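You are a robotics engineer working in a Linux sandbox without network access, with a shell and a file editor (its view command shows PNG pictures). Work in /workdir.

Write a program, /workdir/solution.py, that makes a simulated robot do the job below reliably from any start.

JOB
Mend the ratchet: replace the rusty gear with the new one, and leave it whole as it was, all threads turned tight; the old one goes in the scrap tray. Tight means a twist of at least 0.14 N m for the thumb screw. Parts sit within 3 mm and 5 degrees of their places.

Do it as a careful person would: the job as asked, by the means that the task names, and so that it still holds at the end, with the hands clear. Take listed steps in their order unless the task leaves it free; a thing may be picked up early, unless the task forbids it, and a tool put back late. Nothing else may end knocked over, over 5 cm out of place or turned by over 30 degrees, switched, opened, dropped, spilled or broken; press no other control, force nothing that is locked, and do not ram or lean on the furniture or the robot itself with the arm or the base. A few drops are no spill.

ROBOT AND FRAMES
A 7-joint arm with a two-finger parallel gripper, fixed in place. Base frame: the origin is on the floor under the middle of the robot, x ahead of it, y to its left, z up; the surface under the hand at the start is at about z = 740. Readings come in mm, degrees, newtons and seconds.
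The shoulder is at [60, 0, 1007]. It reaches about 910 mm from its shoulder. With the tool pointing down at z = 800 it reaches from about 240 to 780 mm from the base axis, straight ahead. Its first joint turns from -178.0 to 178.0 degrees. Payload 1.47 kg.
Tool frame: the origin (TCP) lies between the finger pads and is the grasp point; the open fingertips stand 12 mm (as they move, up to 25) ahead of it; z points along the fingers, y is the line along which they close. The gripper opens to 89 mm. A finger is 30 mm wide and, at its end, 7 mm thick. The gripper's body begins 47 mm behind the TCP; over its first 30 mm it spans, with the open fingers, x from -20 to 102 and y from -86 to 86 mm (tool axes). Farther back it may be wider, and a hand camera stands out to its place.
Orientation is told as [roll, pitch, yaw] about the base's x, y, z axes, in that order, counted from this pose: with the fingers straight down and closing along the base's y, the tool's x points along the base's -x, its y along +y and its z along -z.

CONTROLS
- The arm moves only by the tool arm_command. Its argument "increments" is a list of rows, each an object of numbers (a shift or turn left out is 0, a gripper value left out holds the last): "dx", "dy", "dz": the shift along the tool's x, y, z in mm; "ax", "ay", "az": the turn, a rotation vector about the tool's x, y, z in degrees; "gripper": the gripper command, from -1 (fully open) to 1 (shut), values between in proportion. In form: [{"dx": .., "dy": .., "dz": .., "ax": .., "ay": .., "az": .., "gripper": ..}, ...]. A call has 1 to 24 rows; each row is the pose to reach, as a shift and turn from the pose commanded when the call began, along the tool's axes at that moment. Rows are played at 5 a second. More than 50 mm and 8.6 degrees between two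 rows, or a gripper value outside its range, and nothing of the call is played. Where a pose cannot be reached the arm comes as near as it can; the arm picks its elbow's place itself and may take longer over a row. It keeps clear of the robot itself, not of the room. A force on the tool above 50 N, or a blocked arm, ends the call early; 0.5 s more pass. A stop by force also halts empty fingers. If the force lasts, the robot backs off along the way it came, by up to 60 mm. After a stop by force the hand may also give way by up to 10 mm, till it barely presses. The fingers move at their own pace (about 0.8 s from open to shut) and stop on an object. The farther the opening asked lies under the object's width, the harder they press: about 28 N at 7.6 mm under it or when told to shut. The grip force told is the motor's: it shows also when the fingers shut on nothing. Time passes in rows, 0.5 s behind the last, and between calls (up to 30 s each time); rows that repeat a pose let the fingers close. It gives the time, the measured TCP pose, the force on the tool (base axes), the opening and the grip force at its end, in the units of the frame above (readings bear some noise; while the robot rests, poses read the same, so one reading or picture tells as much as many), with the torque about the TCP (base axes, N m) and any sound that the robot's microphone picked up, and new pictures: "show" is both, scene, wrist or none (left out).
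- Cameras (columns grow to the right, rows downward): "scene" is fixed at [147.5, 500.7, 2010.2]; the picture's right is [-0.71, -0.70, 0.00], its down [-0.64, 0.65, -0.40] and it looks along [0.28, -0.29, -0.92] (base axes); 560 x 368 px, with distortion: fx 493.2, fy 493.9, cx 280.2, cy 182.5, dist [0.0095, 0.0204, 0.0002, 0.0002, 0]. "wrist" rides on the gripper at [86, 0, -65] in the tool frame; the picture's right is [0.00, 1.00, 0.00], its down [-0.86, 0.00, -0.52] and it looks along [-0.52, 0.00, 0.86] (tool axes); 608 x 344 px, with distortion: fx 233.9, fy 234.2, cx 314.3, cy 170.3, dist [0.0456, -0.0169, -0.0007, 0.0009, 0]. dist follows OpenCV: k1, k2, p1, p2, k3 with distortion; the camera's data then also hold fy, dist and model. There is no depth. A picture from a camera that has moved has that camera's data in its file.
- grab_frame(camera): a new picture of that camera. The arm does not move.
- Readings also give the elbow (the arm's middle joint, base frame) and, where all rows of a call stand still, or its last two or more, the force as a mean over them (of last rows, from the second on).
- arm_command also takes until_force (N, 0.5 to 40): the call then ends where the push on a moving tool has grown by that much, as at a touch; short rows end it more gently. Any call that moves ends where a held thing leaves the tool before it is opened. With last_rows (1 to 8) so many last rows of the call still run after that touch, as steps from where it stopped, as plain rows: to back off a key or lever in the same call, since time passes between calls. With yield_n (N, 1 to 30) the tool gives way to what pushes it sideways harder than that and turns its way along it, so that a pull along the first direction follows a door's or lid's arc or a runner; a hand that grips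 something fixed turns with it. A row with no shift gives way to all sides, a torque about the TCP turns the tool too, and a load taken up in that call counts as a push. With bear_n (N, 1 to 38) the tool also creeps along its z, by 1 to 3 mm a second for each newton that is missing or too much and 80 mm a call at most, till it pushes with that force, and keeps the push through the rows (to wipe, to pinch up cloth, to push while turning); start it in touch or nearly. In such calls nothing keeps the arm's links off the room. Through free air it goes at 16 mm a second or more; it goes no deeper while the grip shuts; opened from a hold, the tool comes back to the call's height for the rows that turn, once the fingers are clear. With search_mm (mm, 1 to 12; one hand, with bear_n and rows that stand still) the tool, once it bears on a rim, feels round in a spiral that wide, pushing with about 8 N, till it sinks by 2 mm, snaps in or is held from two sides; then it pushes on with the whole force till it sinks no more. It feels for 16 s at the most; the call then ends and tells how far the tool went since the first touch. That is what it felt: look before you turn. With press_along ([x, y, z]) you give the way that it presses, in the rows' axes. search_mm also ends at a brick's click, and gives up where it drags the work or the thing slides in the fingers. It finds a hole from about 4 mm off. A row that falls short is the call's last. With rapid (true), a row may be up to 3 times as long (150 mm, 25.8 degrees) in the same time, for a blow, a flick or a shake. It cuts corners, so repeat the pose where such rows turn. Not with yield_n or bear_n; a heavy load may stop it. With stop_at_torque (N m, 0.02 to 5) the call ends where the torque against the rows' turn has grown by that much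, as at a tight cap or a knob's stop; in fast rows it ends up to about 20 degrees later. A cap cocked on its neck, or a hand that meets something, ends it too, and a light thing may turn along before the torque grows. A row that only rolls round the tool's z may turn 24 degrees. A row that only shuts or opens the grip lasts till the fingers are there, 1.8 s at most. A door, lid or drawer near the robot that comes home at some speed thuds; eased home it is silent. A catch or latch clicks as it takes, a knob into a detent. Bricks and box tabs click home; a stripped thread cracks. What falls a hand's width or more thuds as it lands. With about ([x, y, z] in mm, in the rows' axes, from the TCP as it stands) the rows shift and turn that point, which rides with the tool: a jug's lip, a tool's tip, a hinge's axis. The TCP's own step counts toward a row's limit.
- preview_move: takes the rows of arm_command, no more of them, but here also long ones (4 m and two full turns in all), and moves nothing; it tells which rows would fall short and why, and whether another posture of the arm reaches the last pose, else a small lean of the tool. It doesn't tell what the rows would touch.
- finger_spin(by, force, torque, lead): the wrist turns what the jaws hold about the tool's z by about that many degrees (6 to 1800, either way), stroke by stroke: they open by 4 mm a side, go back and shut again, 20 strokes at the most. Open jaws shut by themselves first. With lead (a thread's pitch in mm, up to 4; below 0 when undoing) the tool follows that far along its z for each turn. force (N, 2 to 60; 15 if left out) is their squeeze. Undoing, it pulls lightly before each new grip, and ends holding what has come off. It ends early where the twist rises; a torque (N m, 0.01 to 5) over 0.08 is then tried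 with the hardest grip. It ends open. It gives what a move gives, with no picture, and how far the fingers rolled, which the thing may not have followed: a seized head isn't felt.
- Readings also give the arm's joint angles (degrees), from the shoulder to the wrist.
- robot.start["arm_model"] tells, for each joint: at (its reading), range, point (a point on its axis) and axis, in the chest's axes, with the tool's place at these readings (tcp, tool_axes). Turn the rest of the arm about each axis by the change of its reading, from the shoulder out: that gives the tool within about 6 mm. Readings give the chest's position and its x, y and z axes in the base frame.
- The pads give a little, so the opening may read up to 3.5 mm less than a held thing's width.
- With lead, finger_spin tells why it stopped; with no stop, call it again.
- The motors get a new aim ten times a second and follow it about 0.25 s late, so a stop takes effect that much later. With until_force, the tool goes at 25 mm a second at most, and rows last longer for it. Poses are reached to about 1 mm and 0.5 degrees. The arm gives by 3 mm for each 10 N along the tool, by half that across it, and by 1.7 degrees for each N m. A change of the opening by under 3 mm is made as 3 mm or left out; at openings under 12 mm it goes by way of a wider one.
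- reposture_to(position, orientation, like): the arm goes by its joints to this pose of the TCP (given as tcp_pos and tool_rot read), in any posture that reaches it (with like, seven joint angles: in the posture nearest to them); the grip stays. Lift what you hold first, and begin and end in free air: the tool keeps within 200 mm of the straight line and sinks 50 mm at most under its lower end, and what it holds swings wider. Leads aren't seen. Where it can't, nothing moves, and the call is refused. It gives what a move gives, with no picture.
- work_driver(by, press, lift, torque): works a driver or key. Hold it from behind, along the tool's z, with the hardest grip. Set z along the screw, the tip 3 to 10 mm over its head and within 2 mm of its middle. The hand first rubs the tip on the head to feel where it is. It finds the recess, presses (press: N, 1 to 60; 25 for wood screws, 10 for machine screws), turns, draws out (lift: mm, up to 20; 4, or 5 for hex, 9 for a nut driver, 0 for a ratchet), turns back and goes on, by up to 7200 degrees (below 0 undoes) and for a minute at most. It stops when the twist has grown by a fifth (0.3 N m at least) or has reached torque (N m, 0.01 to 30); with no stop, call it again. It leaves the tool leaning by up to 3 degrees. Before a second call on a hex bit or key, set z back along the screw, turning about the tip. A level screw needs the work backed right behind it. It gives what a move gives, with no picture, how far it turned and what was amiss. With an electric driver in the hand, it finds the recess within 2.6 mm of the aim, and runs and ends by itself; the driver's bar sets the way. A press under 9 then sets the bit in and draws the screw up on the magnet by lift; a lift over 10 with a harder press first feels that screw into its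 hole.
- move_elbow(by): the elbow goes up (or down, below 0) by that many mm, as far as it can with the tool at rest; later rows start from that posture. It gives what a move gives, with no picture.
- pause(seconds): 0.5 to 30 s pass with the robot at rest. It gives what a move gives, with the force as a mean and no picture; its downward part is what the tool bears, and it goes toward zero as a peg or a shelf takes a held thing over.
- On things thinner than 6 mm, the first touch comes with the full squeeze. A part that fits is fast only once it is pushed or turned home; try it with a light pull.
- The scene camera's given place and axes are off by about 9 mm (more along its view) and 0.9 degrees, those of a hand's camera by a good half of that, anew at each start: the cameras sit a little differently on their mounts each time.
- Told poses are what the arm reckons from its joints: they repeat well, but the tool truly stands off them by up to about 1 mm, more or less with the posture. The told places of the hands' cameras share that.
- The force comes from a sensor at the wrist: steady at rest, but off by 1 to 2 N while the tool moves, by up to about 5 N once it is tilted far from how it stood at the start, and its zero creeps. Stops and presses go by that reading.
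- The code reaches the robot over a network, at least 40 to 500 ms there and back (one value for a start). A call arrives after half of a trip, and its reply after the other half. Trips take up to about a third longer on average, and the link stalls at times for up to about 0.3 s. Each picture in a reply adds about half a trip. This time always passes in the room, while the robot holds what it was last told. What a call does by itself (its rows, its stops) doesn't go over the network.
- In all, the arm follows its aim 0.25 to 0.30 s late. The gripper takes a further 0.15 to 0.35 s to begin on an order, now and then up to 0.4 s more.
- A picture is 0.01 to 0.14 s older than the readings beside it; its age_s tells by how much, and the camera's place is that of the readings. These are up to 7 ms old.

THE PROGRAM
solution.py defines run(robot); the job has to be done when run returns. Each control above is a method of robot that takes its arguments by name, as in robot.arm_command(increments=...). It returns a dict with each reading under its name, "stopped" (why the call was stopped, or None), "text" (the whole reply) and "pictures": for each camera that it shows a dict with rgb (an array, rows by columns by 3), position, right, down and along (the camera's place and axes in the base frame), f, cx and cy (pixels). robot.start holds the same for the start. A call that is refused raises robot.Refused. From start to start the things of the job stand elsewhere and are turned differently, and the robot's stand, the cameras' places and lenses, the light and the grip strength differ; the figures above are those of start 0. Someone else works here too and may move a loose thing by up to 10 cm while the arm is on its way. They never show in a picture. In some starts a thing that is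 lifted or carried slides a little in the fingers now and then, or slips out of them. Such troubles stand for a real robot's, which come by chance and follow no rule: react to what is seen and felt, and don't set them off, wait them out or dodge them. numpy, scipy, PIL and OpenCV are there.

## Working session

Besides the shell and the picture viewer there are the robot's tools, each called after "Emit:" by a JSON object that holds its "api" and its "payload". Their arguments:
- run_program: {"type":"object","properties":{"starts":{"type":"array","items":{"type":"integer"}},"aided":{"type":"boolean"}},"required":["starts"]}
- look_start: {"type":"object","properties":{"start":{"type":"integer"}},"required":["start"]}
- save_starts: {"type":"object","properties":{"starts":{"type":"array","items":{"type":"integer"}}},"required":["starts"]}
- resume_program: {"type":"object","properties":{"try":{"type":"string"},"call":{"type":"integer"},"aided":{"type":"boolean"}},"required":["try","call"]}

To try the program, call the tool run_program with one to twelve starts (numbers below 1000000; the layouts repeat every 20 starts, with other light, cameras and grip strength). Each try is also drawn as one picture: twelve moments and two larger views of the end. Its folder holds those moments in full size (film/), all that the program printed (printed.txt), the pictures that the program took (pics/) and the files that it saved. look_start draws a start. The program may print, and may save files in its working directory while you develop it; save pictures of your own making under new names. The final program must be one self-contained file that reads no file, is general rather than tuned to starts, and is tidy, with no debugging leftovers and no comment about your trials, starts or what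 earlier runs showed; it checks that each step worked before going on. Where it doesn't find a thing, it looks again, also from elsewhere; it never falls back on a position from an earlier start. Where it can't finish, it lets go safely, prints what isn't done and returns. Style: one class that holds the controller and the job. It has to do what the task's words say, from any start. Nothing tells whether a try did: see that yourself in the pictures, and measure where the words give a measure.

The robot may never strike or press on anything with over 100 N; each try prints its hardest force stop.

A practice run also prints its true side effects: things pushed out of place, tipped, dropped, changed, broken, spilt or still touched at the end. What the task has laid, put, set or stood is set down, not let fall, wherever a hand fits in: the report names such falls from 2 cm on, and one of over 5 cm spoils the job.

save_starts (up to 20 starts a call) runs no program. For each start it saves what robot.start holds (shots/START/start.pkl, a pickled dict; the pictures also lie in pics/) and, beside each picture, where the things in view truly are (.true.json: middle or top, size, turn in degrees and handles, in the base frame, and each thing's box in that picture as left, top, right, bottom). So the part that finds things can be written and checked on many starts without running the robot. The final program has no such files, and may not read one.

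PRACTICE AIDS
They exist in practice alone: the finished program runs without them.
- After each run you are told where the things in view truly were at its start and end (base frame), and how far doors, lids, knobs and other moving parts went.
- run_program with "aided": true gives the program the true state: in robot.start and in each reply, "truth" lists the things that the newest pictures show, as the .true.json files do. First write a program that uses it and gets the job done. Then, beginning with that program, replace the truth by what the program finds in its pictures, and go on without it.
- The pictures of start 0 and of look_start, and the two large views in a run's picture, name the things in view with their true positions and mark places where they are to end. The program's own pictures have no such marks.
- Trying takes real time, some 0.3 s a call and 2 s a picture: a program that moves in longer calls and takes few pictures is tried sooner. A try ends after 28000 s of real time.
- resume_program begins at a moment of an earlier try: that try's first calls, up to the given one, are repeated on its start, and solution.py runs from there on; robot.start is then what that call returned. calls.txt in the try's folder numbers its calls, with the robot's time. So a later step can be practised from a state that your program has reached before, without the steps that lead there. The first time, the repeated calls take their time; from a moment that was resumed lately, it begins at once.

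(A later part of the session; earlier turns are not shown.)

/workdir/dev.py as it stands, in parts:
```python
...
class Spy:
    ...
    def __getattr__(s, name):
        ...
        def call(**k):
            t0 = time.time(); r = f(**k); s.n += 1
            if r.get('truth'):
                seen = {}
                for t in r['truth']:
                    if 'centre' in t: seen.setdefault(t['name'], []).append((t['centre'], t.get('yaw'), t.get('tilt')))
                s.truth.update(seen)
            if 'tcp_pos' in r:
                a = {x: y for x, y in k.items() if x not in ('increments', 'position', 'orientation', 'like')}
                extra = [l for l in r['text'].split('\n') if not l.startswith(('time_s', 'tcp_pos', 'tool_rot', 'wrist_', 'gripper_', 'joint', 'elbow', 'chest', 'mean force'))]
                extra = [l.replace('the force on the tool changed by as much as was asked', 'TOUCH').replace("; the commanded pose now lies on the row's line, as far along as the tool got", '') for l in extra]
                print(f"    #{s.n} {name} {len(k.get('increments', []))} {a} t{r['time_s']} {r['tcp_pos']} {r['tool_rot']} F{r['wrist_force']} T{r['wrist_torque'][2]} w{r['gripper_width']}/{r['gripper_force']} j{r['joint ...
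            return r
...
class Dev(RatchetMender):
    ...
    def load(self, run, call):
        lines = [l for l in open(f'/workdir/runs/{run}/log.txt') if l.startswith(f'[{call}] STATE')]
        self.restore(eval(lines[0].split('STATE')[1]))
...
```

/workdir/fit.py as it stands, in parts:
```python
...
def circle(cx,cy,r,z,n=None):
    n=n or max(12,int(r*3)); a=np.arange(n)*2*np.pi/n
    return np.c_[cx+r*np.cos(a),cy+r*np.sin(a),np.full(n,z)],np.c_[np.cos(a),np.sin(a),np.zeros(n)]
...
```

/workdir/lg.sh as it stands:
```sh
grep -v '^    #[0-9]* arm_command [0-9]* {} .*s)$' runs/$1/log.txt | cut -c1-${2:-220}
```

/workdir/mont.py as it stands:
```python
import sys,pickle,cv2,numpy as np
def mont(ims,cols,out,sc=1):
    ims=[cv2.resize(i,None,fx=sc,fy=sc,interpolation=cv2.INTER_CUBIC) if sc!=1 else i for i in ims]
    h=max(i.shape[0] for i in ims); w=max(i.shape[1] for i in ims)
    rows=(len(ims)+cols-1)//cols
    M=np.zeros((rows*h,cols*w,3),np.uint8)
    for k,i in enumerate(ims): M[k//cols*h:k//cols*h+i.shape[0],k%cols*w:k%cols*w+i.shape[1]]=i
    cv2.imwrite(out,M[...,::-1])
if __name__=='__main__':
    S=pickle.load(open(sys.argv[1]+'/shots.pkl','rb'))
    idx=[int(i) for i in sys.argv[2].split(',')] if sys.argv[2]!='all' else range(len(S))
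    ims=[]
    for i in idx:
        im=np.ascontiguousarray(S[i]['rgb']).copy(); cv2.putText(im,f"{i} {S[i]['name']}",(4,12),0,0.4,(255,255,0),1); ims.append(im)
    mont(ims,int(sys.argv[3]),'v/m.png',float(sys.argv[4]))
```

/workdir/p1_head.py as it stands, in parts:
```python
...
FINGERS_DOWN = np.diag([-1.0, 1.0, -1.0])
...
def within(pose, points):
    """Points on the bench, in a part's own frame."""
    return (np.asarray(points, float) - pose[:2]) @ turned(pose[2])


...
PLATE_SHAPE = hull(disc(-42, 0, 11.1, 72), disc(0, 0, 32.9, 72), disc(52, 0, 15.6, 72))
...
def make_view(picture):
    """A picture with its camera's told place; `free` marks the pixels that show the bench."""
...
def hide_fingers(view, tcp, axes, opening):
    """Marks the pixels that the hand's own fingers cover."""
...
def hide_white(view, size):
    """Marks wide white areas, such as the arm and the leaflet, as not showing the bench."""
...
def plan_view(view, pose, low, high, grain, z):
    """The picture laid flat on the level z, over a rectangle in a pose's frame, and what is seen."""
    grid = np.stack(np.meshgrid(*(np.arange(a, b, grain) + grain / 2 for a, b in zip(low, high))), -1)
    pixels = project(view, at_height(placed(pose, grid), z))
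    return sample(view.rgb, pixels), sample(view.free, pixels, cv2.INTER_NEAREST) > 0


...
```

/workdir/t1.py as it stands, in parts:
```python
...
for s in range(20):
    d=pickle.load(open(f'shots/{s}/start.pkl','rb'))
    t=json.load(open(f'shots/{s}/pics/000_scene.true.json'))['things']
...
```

View /workdir/start0/pics/000_scene.png

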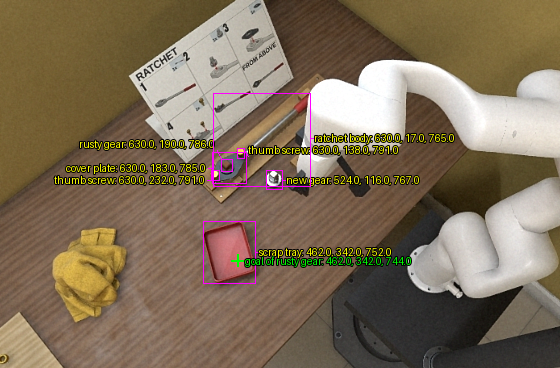

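View /workdir/start0/pics/000_wrist.png

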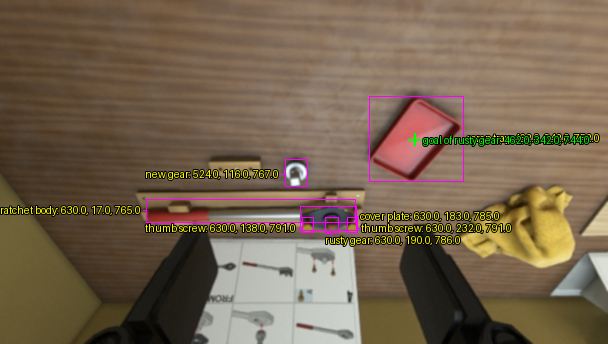

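```bash
cd /workdir && ls runs runs/010_start13 shots/0 && cat shots/0/*.true.json | head -c 4000; nproc; free -g
```

```text
runs:
002_start0
003_start0
004_start0
005_start0
005_start1
005_start11
005_start12
005_start15
005_start16
005_start19
005_start4
005_start5
005_start6
005_start8
005_start9
006_start0
007_start10
007_start13
007_start2
007_start3
008_start13
008_start2
008_start3
009_start13
010_start13
011_start13
012_start13
013_start21
013_start25
014_start21
014_start26
014_start27

runs/010_start13:
calls.txt
film
film.png
log.txt
pics
printed.txt
shots.pkl
solution.py

shots/0:
pics
start.pkl
2
               total        used        free      shared  buff/cache   available
Mem:               3           0           3           0           0           3
Swap:              0           0           0cat: 'shots/0/*.true.json': No such file or directory
```

```bash
cd /workdir && ls shots/0/pics && python3 -c "
import json
print(json.dumps(json.load(open('shots/0/pics/'+[f for f in __import__('os').listdir('shots/0/pics') if 'true' in f][0])))[:2500])" ; cat t6.py | head -40; cat runs/014_start21/printed.txt | head -30
```

```text
000_scene.json
000_scene.png
000_scene.true.json
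000_wrist.json
000_wrist.png
000_wrist.true.json
{"time_s": 0.0, "things": [{"name": "new gear", "centre": [524.0, 116.0, 767.0], "size": [44.0, 44.0, 55.0], "yaw": 5.0, "tilt": 0, "foot_top_z": [740.0, 795.0], "box": [285, 159, 307, 186]}, {"name": "cover plate", "centre": [630.0, 183.0, 785.0], "size": [121.0, 66.0, 15.0], "yaw": -90.0, "tilt": 0, "foot_top_z": [778.0, 793.0], "box": [300, 206, 356, 230]}, {"name": "thumb screw", "centre": [630.0, 232.0, 791.0], "size": [21.0, 21.0, 40.0], "yaw": -90.0, "tilt": 0, "foot_top_z": [771.0, 811.0], "box": [347, 217, 357, 232]}, {"name": "thumb screw", "centre": [630.0, 138.0, 791.0], "size": [21.0, 21.0, 40.0], "yaw": -90.0, "tilt": 0, "foot_top_z": [771.0, 811.0], "box": [302, 217, 313, 232]}, {"name": "rusty gear", "centre": [630.0, 190.0, 786.0], "size": [44.0, 44.0, 55.0], "yaw": -90.0, "tilt": 0, "foot_top_z": [759.0, 814.0], "box": [325, 217, 338, 232]}, {"name": "scrap tray", "top": [462.0, 342.0, 744.0], "size": [134.0, 104.0], "yaw": 152.0}, {"name": "scrap tray", "centre": [462.0, 342.0, 752.0], "size": [140.0, 110.0, 25.0], "yaw": 152.0, "tilt": 0, "foot_top_z": [740.0, 765.0], "box": [369, 96, 463, 181]}, {"name": "ratchet body", "centre": [630.0, 17.0, 765.0], "size": [453.0, 66.0, 26.0], "yaw": -90.0, "tilt": 0, "foot_top_z": [752.0, 778.0], "box": [146, 199, 355, 222]}]}
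from p1_head import *
from mont import mont
from t4 import overlay
import pickle
np.set_printoptions(precision=2,suppress=True,linewidth=200)
UP=np.diag([1.,-1,-1])
def seen_from(view,place,axes):
    return SimpleNamespace(**{**vars(view),'place':(view.place-place)@axes,'axes':axes.T@view.axes})
def near(e,c=0.3): return e[e[:,3]>c]
def V(d,hide=True):
    v=mounted(make_view(d),d['mount'])
    return hide_fingers(v,d['tcp'],d['axes'],d['w']) if hide else v
def inh(v,d,x):
    G=d['axes']@UP
    return seen_from(v,d['tcp']+G@x[:3],G@Rotation.from_rotvec(x[3:6],degrees=True).as_matrix())
def screw(p):
    return np.vstack([rim(disc(0,0,p[0],60),40,40),near(rim(disc(0,0,p[1],60),p[2],40),.45),near(rim(disc(0,0,p[3],60),p[4],30),.1),near(rim(disc(0,0,p[5],60),0,20),.1)])
if __name__=='__main__':
  ims=[]
  for r in ('runs/008_start13','runs/008_start2','runs/008_start3'):
    S=pickle.load(open(r+'/shots.pkl','rb'))
    for i in (10,11,17,18):
        d=S[i]; v=V(d,False)
        tz=[t for t in d['truth'] if t['name']=='thumb screw' and t['centre'][2]>815][0]
        z=tz['foot_top_z'][0]-d['tcp'][2]
        g=np.r_[0,0,z,0,0,0,9.6,10.3,26,6.5,12,3]
        x,sh=fit_edges(lambda x:[(inh(v,d,x),screw(x[6:]))],g,np.r_[3,1,.3,.3,3,.1,1,1,5,2,.3,.3],(6,4,3,2))
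        print(r,i,round(z,1),x,np.round(sh,2),tz['tilt'])
        ims.append(overlay(inh(v,d,x),screw(x[6:]),50,4))
  mont(ims,4,'v/m.png')
```

```bash
cd /workdir && cat > t10.py <<'E'
from p1_head import *
from mont import mont
import pickle, json
ims=[]
for s in range(20):
    st=pickle.load(open(f'shots/{s}/start.pkl','rb'))
    T={}
    for c in ('scene','wrist'):
        for t in json.load(open(f'shots/{s}/pics/000_{c}.true.json'))['things']:
            if 'centre' in t: T[t['name']]=t
    g=T['rusty gear']; yaw=T['ratchet body']['yaw']; R=np.r_[g['centre'][:2],yaw]
    out=None
    for c in ('wrist','scene'):
        v=make_view(st['pictures'][c])
        if c=='wrist':
            ax=Rotation.from_euler("xyz", st["tool_rot"], degrees=True).as_matrix() @ FINGERS_DOWN
            hide_fingers(v,np.array(st['tcp_pos']),ax,88)
        else: hide_white(v,15)
        im,seen=plan_view(v,R,(-350,-350),(550,200),2.5,740)
        if out is None: out=im*seen[...,None]
        else: out=np.where((seen&(out.sum(2)==0))[...,None],im,out)
    out=np.ascontiguousarray(out.astype(np.uint8))
    P=lambda p:(int((p[0]+350)/2.5),int((p[1]+350)/2.5))
    for p in ((310,-130),(190,-195)):
        cv2.polylines(out,[np.array([P(q+p) for q in PLATE_SHAPE])],True,(0,255,0))
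    b=within(R,(0,0)); 
    for r in (260,760): cv2.circle(out,P(b),int(r/2.5),(0,255,255))
    out=np.ascontiguousarray(out[::-1])
    cv2.putText(out,str(s),(4,14),0,0.5,(255,255,0),1)
    ims.append(out)
mont(ims,4,'v/m.png')
E
python3 t10.py
```

```text
Traceback (most recent call last):
  File "/workdir/t10.py", line 11, in <module>
    g=T['rusty gear']; yaw=T['ratchet body']['yaw']; R=np.r_[g['centre'][:2],yaw]
                           ~^^^^^^^^^^^^^^^^
KeyError: 'ratchet body'
```

View /workdir/v/m.png

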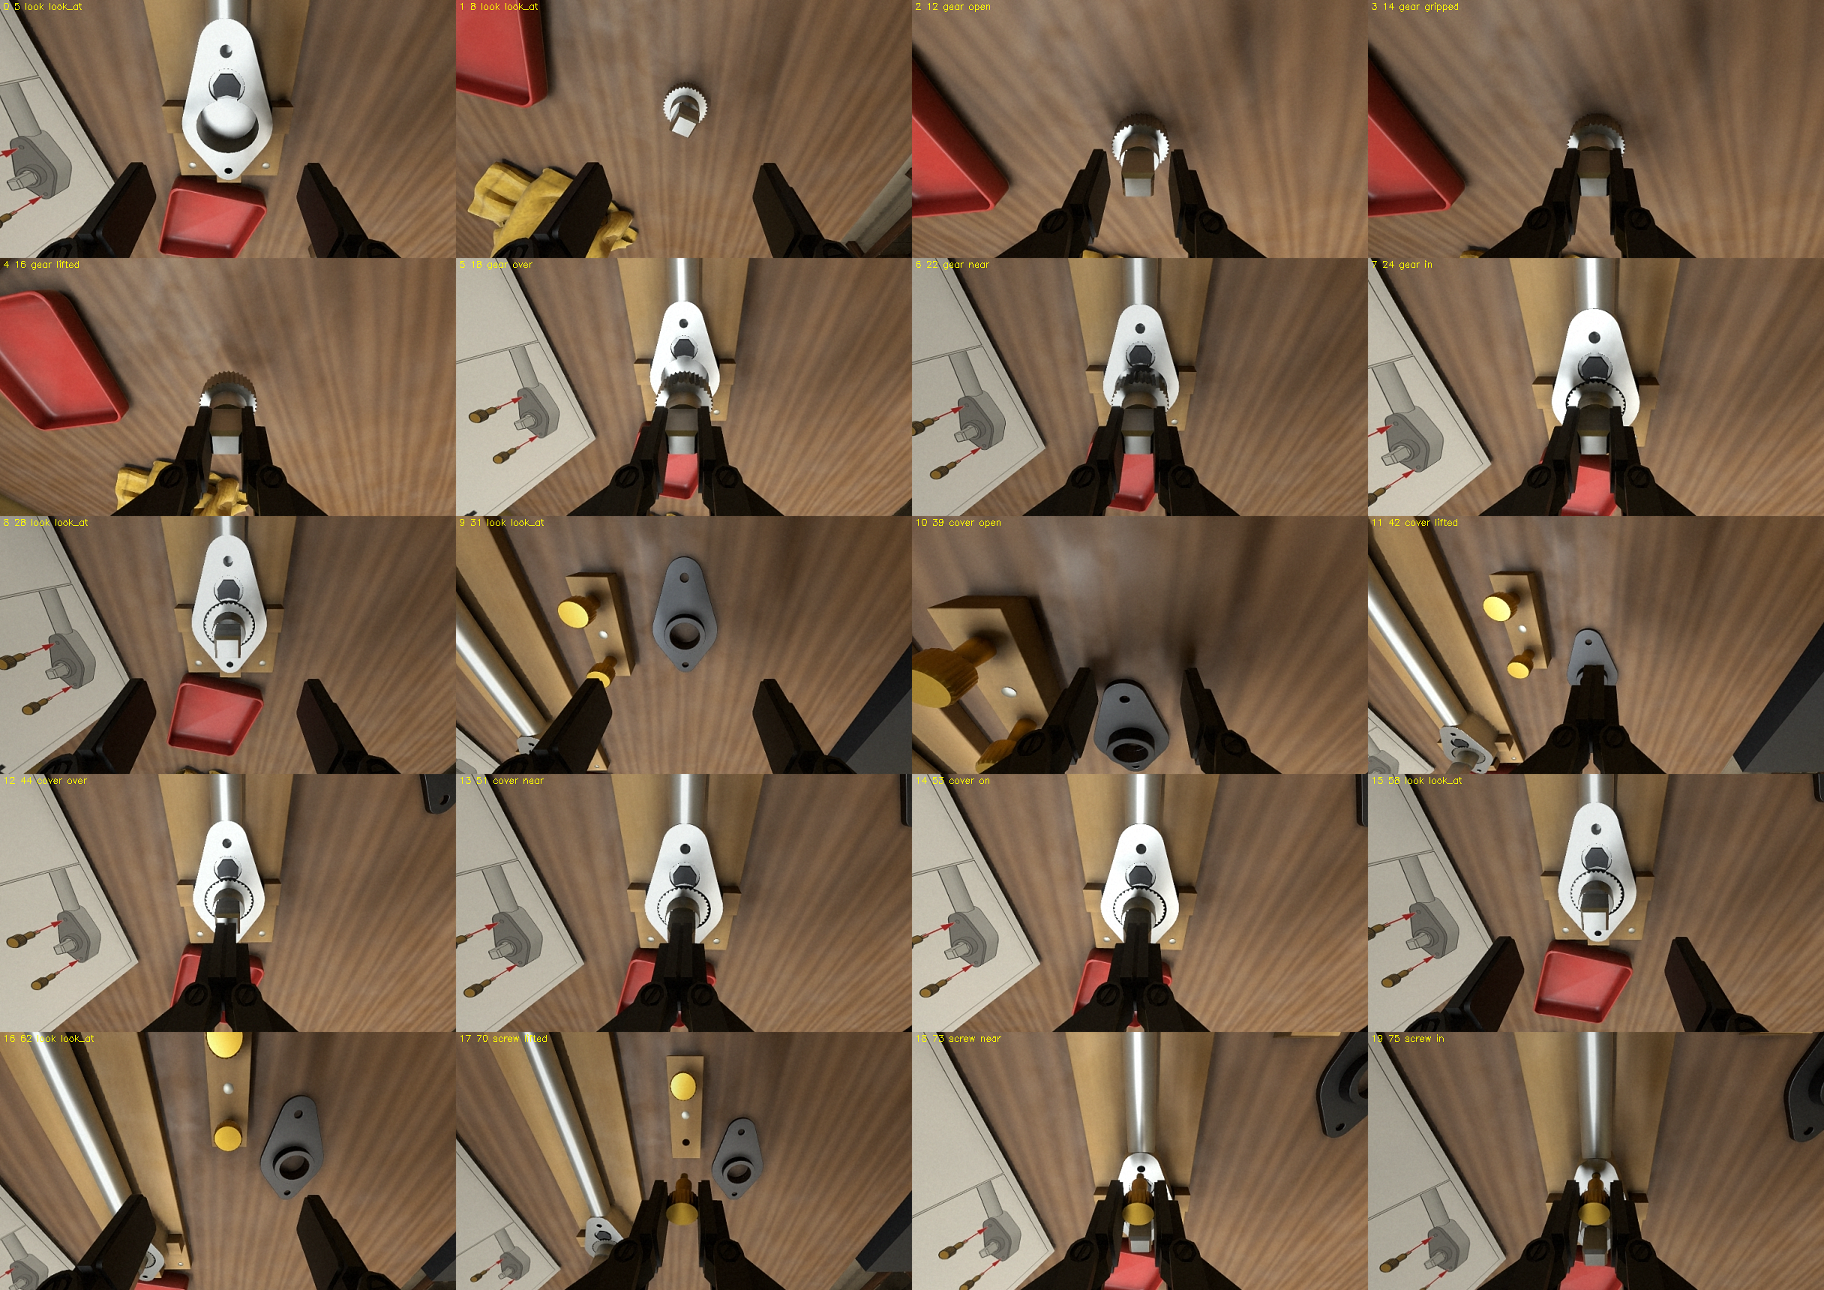

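```bash
cd /workdir && sed -i "s/g=T\['rusty gear'\]; yaw=T\['ratchet body'\]\['yaw'\]/g=T['rusty gear']; yaw=T['cover plate']['yaw']/" t10.py && python3 t10.py && echo ok
```

```text
ok
```

View /workdir/v/m.png

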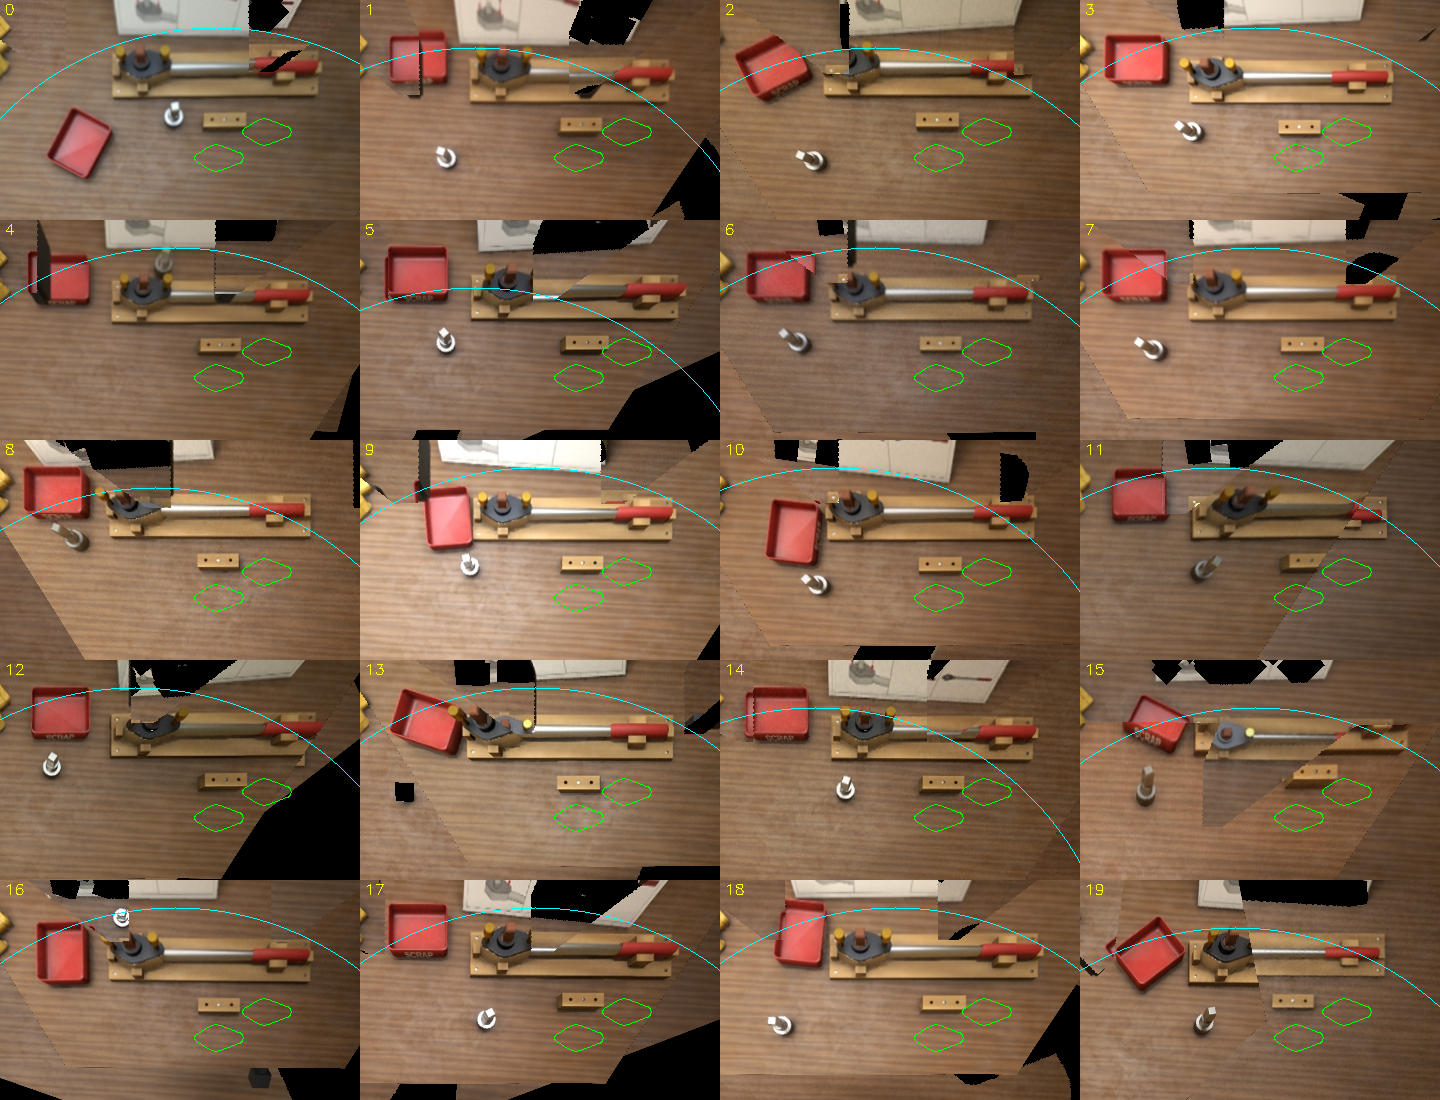

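```bash
cd /workdir && sh lg.sh 010_start13 260 | tail -50 | cut -c1-260; echo; grep -E "finger_spin|in hand" runs/014_start21/log.txt | cut -c1-420 | head -14
```

```text
[50]    TRUTH new gear [([629.0, 90.0, 813.0], -90.0, 0)]
    #51 arm_command 2 {'until_force': 4} t595.4 [630.8, 90.8, 842.9] [0.0, 0.1, 90.2] F[0.0, -0.1, -2.8] T0.01 w18.8/21.7 j-2.5,98.0 (1s)
    #52 arm_command 2 {'until_force': 4} t596.5 [630.7, 90.0, 843.2] [0.0, -0.4, 90.2] F[-0.2, 0.1, -3.0] T0.01 w18.8/21.7 j-2.3,97.4 (1s)
    #53 arm_command 2 {'until_force': 4} t597.6 [630.6, 90.0, 843.1] [-0.5, 0.2, 90.2] F[-0.3, -0.1, -3.0] T0.0 w18.8/21.8 j-2.6,98.0 (1s)
    #54 arm_command 2 {'until_force': 4} t598.7 [630.4, 90.5, 842.7] [0.0, 0.1, 90.2] F[-0.2, 0.2, -3.1] T0.01 w18.8/21.6 j-2.5,97.9 (1s)
    #55 arm_command 14 {'until_force': 4} t602.2 [630.5, 90.7, 820.6] [0.0, 0.1, 90.2] F[-0.2, 0.0, -1.7] T0.01 w18.8/21.1 j-2.6,97.8 (3s) stopped in row 14: TOUCH
[55] lowered [630.5   90.99  18.8 ] 19.0
[55]    TRUTH new gear [([630.0, 90.0, 787.0], -90.0, 0)]
[57] STATE {'mount': [5.373, 3.57, 3.262, 0.348, 0.234, -0.346], 'bench': 740.6, 'ratchet': [630.594, 90.74, 270.241], 'holder': [515.963, -104.661, 270.247], 'tray': None, 'held': [-0.396, 0.0, -61.201, -0.1, -0.0, -0.051], 'seen': [-0.487, 0.0, -61.163, -0.0
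[60] body [630.56  90.79 270.28] 0.94
[63] spot the cover 0.69 [ 441.74 -100.1   269.99] 0.89
[63]    TRUTH cover plate [([441.0, -107.0, 747.0], -90.0, 0)]
    #66 arm_command 3 {'until_force': 6} t616.7 [441.7, -100.2, 770.9] [-0.1, 0.0, 90.0] F[-0.1, -0.1, 0.7] T0.02 w56.8/0.0 j-12.6,72.3 (2s)
[67] in hand the cover [ -0.6    0.07 -30.21  -0.09  -0.5   -0.12] 0.88
[67]    TRUTH cover plate [([441.0, -107.0, 747.0], -90.0, 0)]
    #69 arm_command 6 {'until_force': 12} t620.9 [441.9, -99.9, 795.9] [-0.1, 0.0, 90.0] F[-0.3, -0.2, -1.3] T0.0 w40.0/21.9 j-13.3,73.9 (2s)
[72] in hand the cover [  0.57  -0.19 -29.21  -0.23  -1.33  -0.31] 0.83
[72]    TRUTH cover plate [([630.0, 83.0, 827.0], -90.0, 0)]
    #77 arm_command 13 {'until_force': 4} t633.7 [630.6, 90.7, 811.7] [-0.1, -1.4, 90.7] F[-0.1, -0.2, -1.4] T0.0 w40.0/21.9 j-2.7,95.5 (3s)
    #78 arm_command 2 {'until_force': 4} t634.9 [630.5, 90.9, 811.1] [-0.1, -1.4, 90.7] F[-0.2, -0.2, -1.2] T0.0 w40.0/21.7 j-2.7,95.5 (1s)
    #79 arm_command 5 {'until_force': 4} t636.3 [631.0, 91.1, 809.3] [-0.1, -1.4, 90.7] F[-0.4, 0.1, -1.4] T0.0 w40.0/21.8 j-2.7,95.5 (2s) stopped in row 4: TOUCH
[79] lowered [630.86  91.25  39.49] 38.0
[79]    TRUTH cover plate [([630.0, 84.0, 786.0], -90.0, 0)]
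[83] spot the cover 0.51 [631.03  87.89 267.33] 0.34
[83]    TRUTH cover plate [([631.0, 84.0, 785.0], -90.0, 0)]
[83] cover off by [ 51.54   0.3  -42.46   0.29]
[83] STATE {'mount': [5.373, 3.57, 3.262, 0.348, 0.234, -0.346], 'bench': 740.6, 'ratchet': [630.565, 90.787, 270.282], 'holder': [515.963, -104.661, 270.247], 'tray': None, 'held': [0.566, -0.193, -29.209, -0.233, -1.329, -0.313], 'seen': [0.566, -0.193, -29.
[85] spot the inner thumb screw 0.83 [515.7  -75.     2.96] 1.0
[85]    TRUTH thumb screw [([515.0, -75.0, 768.0], 88.0, 0), ([516.0, -135.0, 768.0], 87.0, 0)]
    #88 arm_command 3 {'until_force': 6} t649.0 [516.2, -74.7, 798.4] [0.2, 0.1, 90.1] F[-0.5, -0.1, 0.6] T0.0 w38.4/0.1 j-9.7,77.7 (2s)
    #89 arm_command 2 {'until_force': 6} t650.2 [516.2, -74.7, 798.7] [0.1, 0.1, 90.1] F[-0.4, -0.1, 0.5] T0.01 w38.4/0.1 j-9.7,77.7 (1s)
    #90 arm_command 2 {'until_force': 6} t651.3 [515.7, -75.7, 798.8] [-0.4, 0.1, 90.6] F[-0.3, 0.1, 0.6] T0.01 w38.4/0.0 j-9.7,77.0 (1s)
    #91 arm_command 2 {'until_force': 6} t652.4 [516.0, -74.6, 798.8] [0.1, 0.1, 90.6] F[-0.3, 0.1, 0.4] T0.0 w38.4/0.1 j-9.7,77.3 (1s)
[92] in hand the inner thumb screw [ -0.63  -0.1  -50.49  -0.06   0.08  -0.64] 0.81
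[92]    TRUTH thumb screw [([515.0, -75.0, 768.0], 88.0, 0), ([516.0, -135.0, 768.0], 87.0, 0)]
    #94 arm_command 6 {'until_force': 12} t656.2 [515.3, -74.9, 823.6] [0.1, 0.1, 90.1] F[-0.1, -0.1, -0.1] T0.0 w20.8/22.2 j-10.2,78.4 (2s)
[97] in hand the inner thumb screw [ -0.51  -0.01 -50.06   0.05   0.43  -0.64] 0.98
[97]    TRUTH thumb screw [([630.0, 38.0, 840.0], 88.0, 0)]
[99] in hand the inner thumb screw [ -0.62   0.04 -50.39   0.03   0.12  -0.64] 0.95
[99]    TRUTH thumb screw [([630.0, 38.0, 812.0], 89.0, 0)]
    #100 arm_command 2 {'until_force': 4} t663.3 [631.2, 38.9, 837.2] [0.0, 0.0, 91.2] F[-0.3, -0.2, 0.3] T0.0 w20.8/22.2 j-5.2,90.7 (1s)
    #101 arm_command 2 {'until_force': 4} t664.4 [631.2, 39.0, 837.2] [0.0, 0.0, 90.7] F[-0.2, -0.1, 0.4] T0.01 w20.8/22.3 j-5.3,91.2 (1s)
    #102 arm_command 8 {'until_force': 4} t666.4 [630.7, 39.2, 827.8] [0.1, 0.0, 90.7] F[-0.3, 0.0, 0.8] T0.01 w20.8/21.8 j-5.3,91.1 (2s) stopped in row 6: TOUCH
[102] lowered [630.62  38.88  37.  ] 37.0
[102]    TRUTH thumb screw [([630.0, 38.0, 797.0], 88.0, 0)]
[102] STATE {'mount': [5.373, 3.57, 3.262, 0.348, 0.234, -0.346], 'bench': 740.6, 'ratchet': [630.565, 90.787, 270.282], 'holder': [515.963, -104.661, 270.247], 'tray': None, 'held': [0.314, 0.0, -50.201, 0.099, 0.101, -0.636], 'seen': [-0.628, 0.0, -50.489, -
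    #103 finger_spin 0 {'force': 15, 'by': 720, 'lead': 1, 'torque': 0.2} t715.6 [631.0, 39.0, 824.4] [0.8, 0.5, 90.3] F[-0.1, 0.2, 0.6] T0.01 w31.6/0.1 j-12.1,89.0 (51s) fingers rolled: 720.0 strokes: 6
[104]    TRUTH thumb screw [([630.0, 38.0, 795.0], 87.0, 0)]
[104]    TRUTH cover plate [([630.0, 83.0, 785.0], -90.0, 0)]
[104] STATE {'mount': [5.373, 3.57, 3.262, 0.348, 0.234, -0.346], 'bench': 740.6, 'ratchet': [630.565, 90.787, 270.282], 'holder': [515.963, -104.661, 270.247], 'tray': None, 'held': [0.314, 0.0, -50.201, 0.099, 0.101, -0.636], 'seen': [-0.628, 0.0, -50.489, -

[35] in hand the inner thumb screw [ -1.56  -0.25 -49.08  -0.1    0.13   0.1 ] 0.85
    #36 finger_spin 0 {'force': 15, 'by': -100, 'lead': -1} t80.8 [680.8, -112.4, 820.6] [0.3, -0.3, -170.6] F[0.1, -0.4, -0.4] T-0.01 w31.1/0.0 j7.1,-16.1 (8s) fingers rolled: -100.0 strokes: 2
    #39 finger_spin 0 {'force': 15, 'by': 360, 'lead': 1, 'torque': 0.1} t109.0 [680.2, -112.7, 823.1] [-0.2, -0.3, 163.6] F[-0.1, -0.5, -0.2] T0.0 w31.7/0.1 j0.9,6.3 (20s) fingers rolled: 103.0 strokes: 4 stopped: the twist at the wrist rose to the torque asked for
    #42 finger_spin 0 {'force': 15, 'by': 360, 'lead': 1, 'torque': 0.14} t125.5 [680.0, -113.0, 822.6] [0.2, -0.1, 87.9] F[0.0, -0.5, -0.2] T0.0 w31.7/0.2 j-13.7,75.5 (16s) fingers rolled: 1.0 strokes: 2 stopped: the twist at the wrist rose to the torque asked for
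    #45 finger_spin 0 {'force': 15, 'by': 360, 'lead': 1, 'torque': 0.2} t139.9 [679.8, -112.9, 823.1] [-0.2, 0.1, 85.6] F[0.1, -0.3, -0.1] T0.0 w31.7/0.1 j-14.3,77.8 (16s) fingers rolled: 1.0 strokes: 2 stopped: the twist at the wrist rose to the torque asked for
    #48 finger_spin 0 {'force': 15, 'by': 360, 'lead': 1, 'torque': 0.26} t190.8 [679.6, -112.3, 821.3] [0.3, -0.2, 141.1] F[0.1, -0.5, -0.3] T0.0 w31.1/0.0 j-36.6,12.4 (54s) fingers rolled: 283.0 strokes: 7 stopped: the twist at the wrist rose to the torque asked for
    #51 finger_spin 0 {'force': 15, 'by': 360, 'lead': 1, 'torque': 0.35} t246.2 [679.6, -111.7, 821.1] [0.2, 0.1, 119.6] F[-0.3, -0.3, -0.1] T0.0 w31.1/0.1 j-23.9,39.6 (61s) fingers rolled: 320.0 strokes: 7 stopped: it turns too hard, or the strokes slip, at about 0.29 N m
[60] in hand the outer thumb screw [ -1.74  -0.05 -50.21   0.11   0.57   0.1 ] 0.86
    #61 finger_spin 0 {'force': 15, 'by': -100, 'lead': -1} t267.1 [680.3, -18.5, 821.5] [0.1, 0.1, -170.3] F[-0.2, -0.5, 0.3] T0.0 w31.1/0.0 j-4.8,-13.5 (14s) fingers rolled: -100.0 strokes: 2
    #64 finger_spin 0 {'force': 15, 'by': 360, 'lead': 1, 'torque': 0.25} t296.8 [680.5, -18.3, 822.7] [0.1, 0.0, -166.0] F[-0.3, -0.4, -0.2] T0.01 w31.7/0.1 j-1.5,-16.4 (49s) fingers rolled: 117.0 strokes: 4 stopped: the twist at the wrist rose to the torque asked for
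    #67 finger_spin 0 {'force': 15, 'by': 360, 'lead': 1, 'torque': 0.25} t314.1 [679.9, -18.9, 823.6] [0.1, -0.1, 79.1] F[-0.2, -0.3, 0.0] T0.01 w31.7/0.0 j-22.5,88.9 (35s) fingers rolled: 1.0 strokes: 2 stopped: the twist at the wrist rose to the torque asked for
    #70 finger_spin 0 {'force': 15, 'by': 360, 'lead': 1, 'torque': 0.5} t345.7 [680.1, -18.2, 821.4] [0.0, -0.3, 111.5] F[-0.2, -0.3, -0.2] T0.0 w31.1/0.1 j-14.9,59.8 (63s) fingers rolled: 118.0 strokes: 4 stopped: it turns too hard, or the strokes slip, at about 0.33 N m
    #73 finger_spin 0 {'force': 15, 'by': 360, 'lead': 1, 'torque': 0.8} t373.8 [681.6, -19.0, 821.1] [0.0, -0.2, 146.9] F[-0.4, -0.3, -0.3] T0.01 w31.1/0.1 j-7.4,27.9 (39s) fingers rolled: 102.0 strokes: 4 stopped: it turns too hard, or the strokes slip, at about 0.30 N m
```

```bash
cd /workdir && grep -E "finger_spin" runs/008_start13/log.txt | cut -c1-460; cat runs/010_start13/printed.txt | tail -20
```

```text
    #34 finger_spin 0 {'by': -1800, 'force': 15, 'lead': -1.0} t116.8 [630.8, 39.0, 826.7] [-0.5, -0.8, 10.3] F[0.0, 0.0, -0.1] T-0.01 w31.6/0.0 j35.2,-170.4 (72s) mean force: [-0.01, 0.04, -0.14] fingers rolled: -1000.0 strokes: 6
    #35 finger_spin 0 {'by': -1800, 'force': 15, 'lead': -1.0} t190.0 [630.8, 38.8, 830.6] [0.1, -0.8, 10.6] F[0.1, 0.0, 0.2] T0.0 w31.6/0.2 j35.1,-171.6 (94s) mean force: [0.14, -0.07, 0.22] fingers rolled: -900.0 strokes: 6
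    #36 finger_spin 0 {'by': -1800, 'force': 15, 'lead': -1.0} t221.1 [630.0, 39.3, 836.2] [0.1, -0.5, 10.8] F[0.1, 0.0, -0.1] T-0.01 w20.8/21.7 j35.5,-172.1 (73s) fingers rolled: -360.0 strokes: 3 stopped: it has come off its thread and is still held
    #58 finger_spin 0 {'by': -1800, 'force': 15, 'lead': -1.0} t315.0 [629.8, 132.7, 826.8] [-0.9, -0.1, 20.2] F[-0.2, 0.3, 0.2] T0.0 w31.6/0.1 j42.8,-166.8 (166s) mean force: [-0.07, 0.17, 0.21] fingers rolled: -1010.0 strokes: 6
    #59 finger_spin 0 {'by': -1800, 'force': 15, 'lead': -1.0} t387.9 [630.1, 132.8, 830.8] [-0.5, -0.2, 20.6] F[-0.3, 0.0, 0.4] T0.0 w31.6/0.1 j39.4,-169.5 (81s) mean force: [-0.21, -0.04, 0.27] fingers rolled: -900.0 strokes: 6
    #60 finger_spin 0 {'by': -1800, 'force': 15, 'lead': -1.0} t418.7 [630.7, 133.0, 837.0] [-0.7, -0.3, 20.8] F[-0.4, 0.1, 0.0] T0.0 w20.8/21.3 j39.1,-170.1 (29s) fingers rolled: -360.0 strokes: 3 stopped: it has come off its thread and is still held
```

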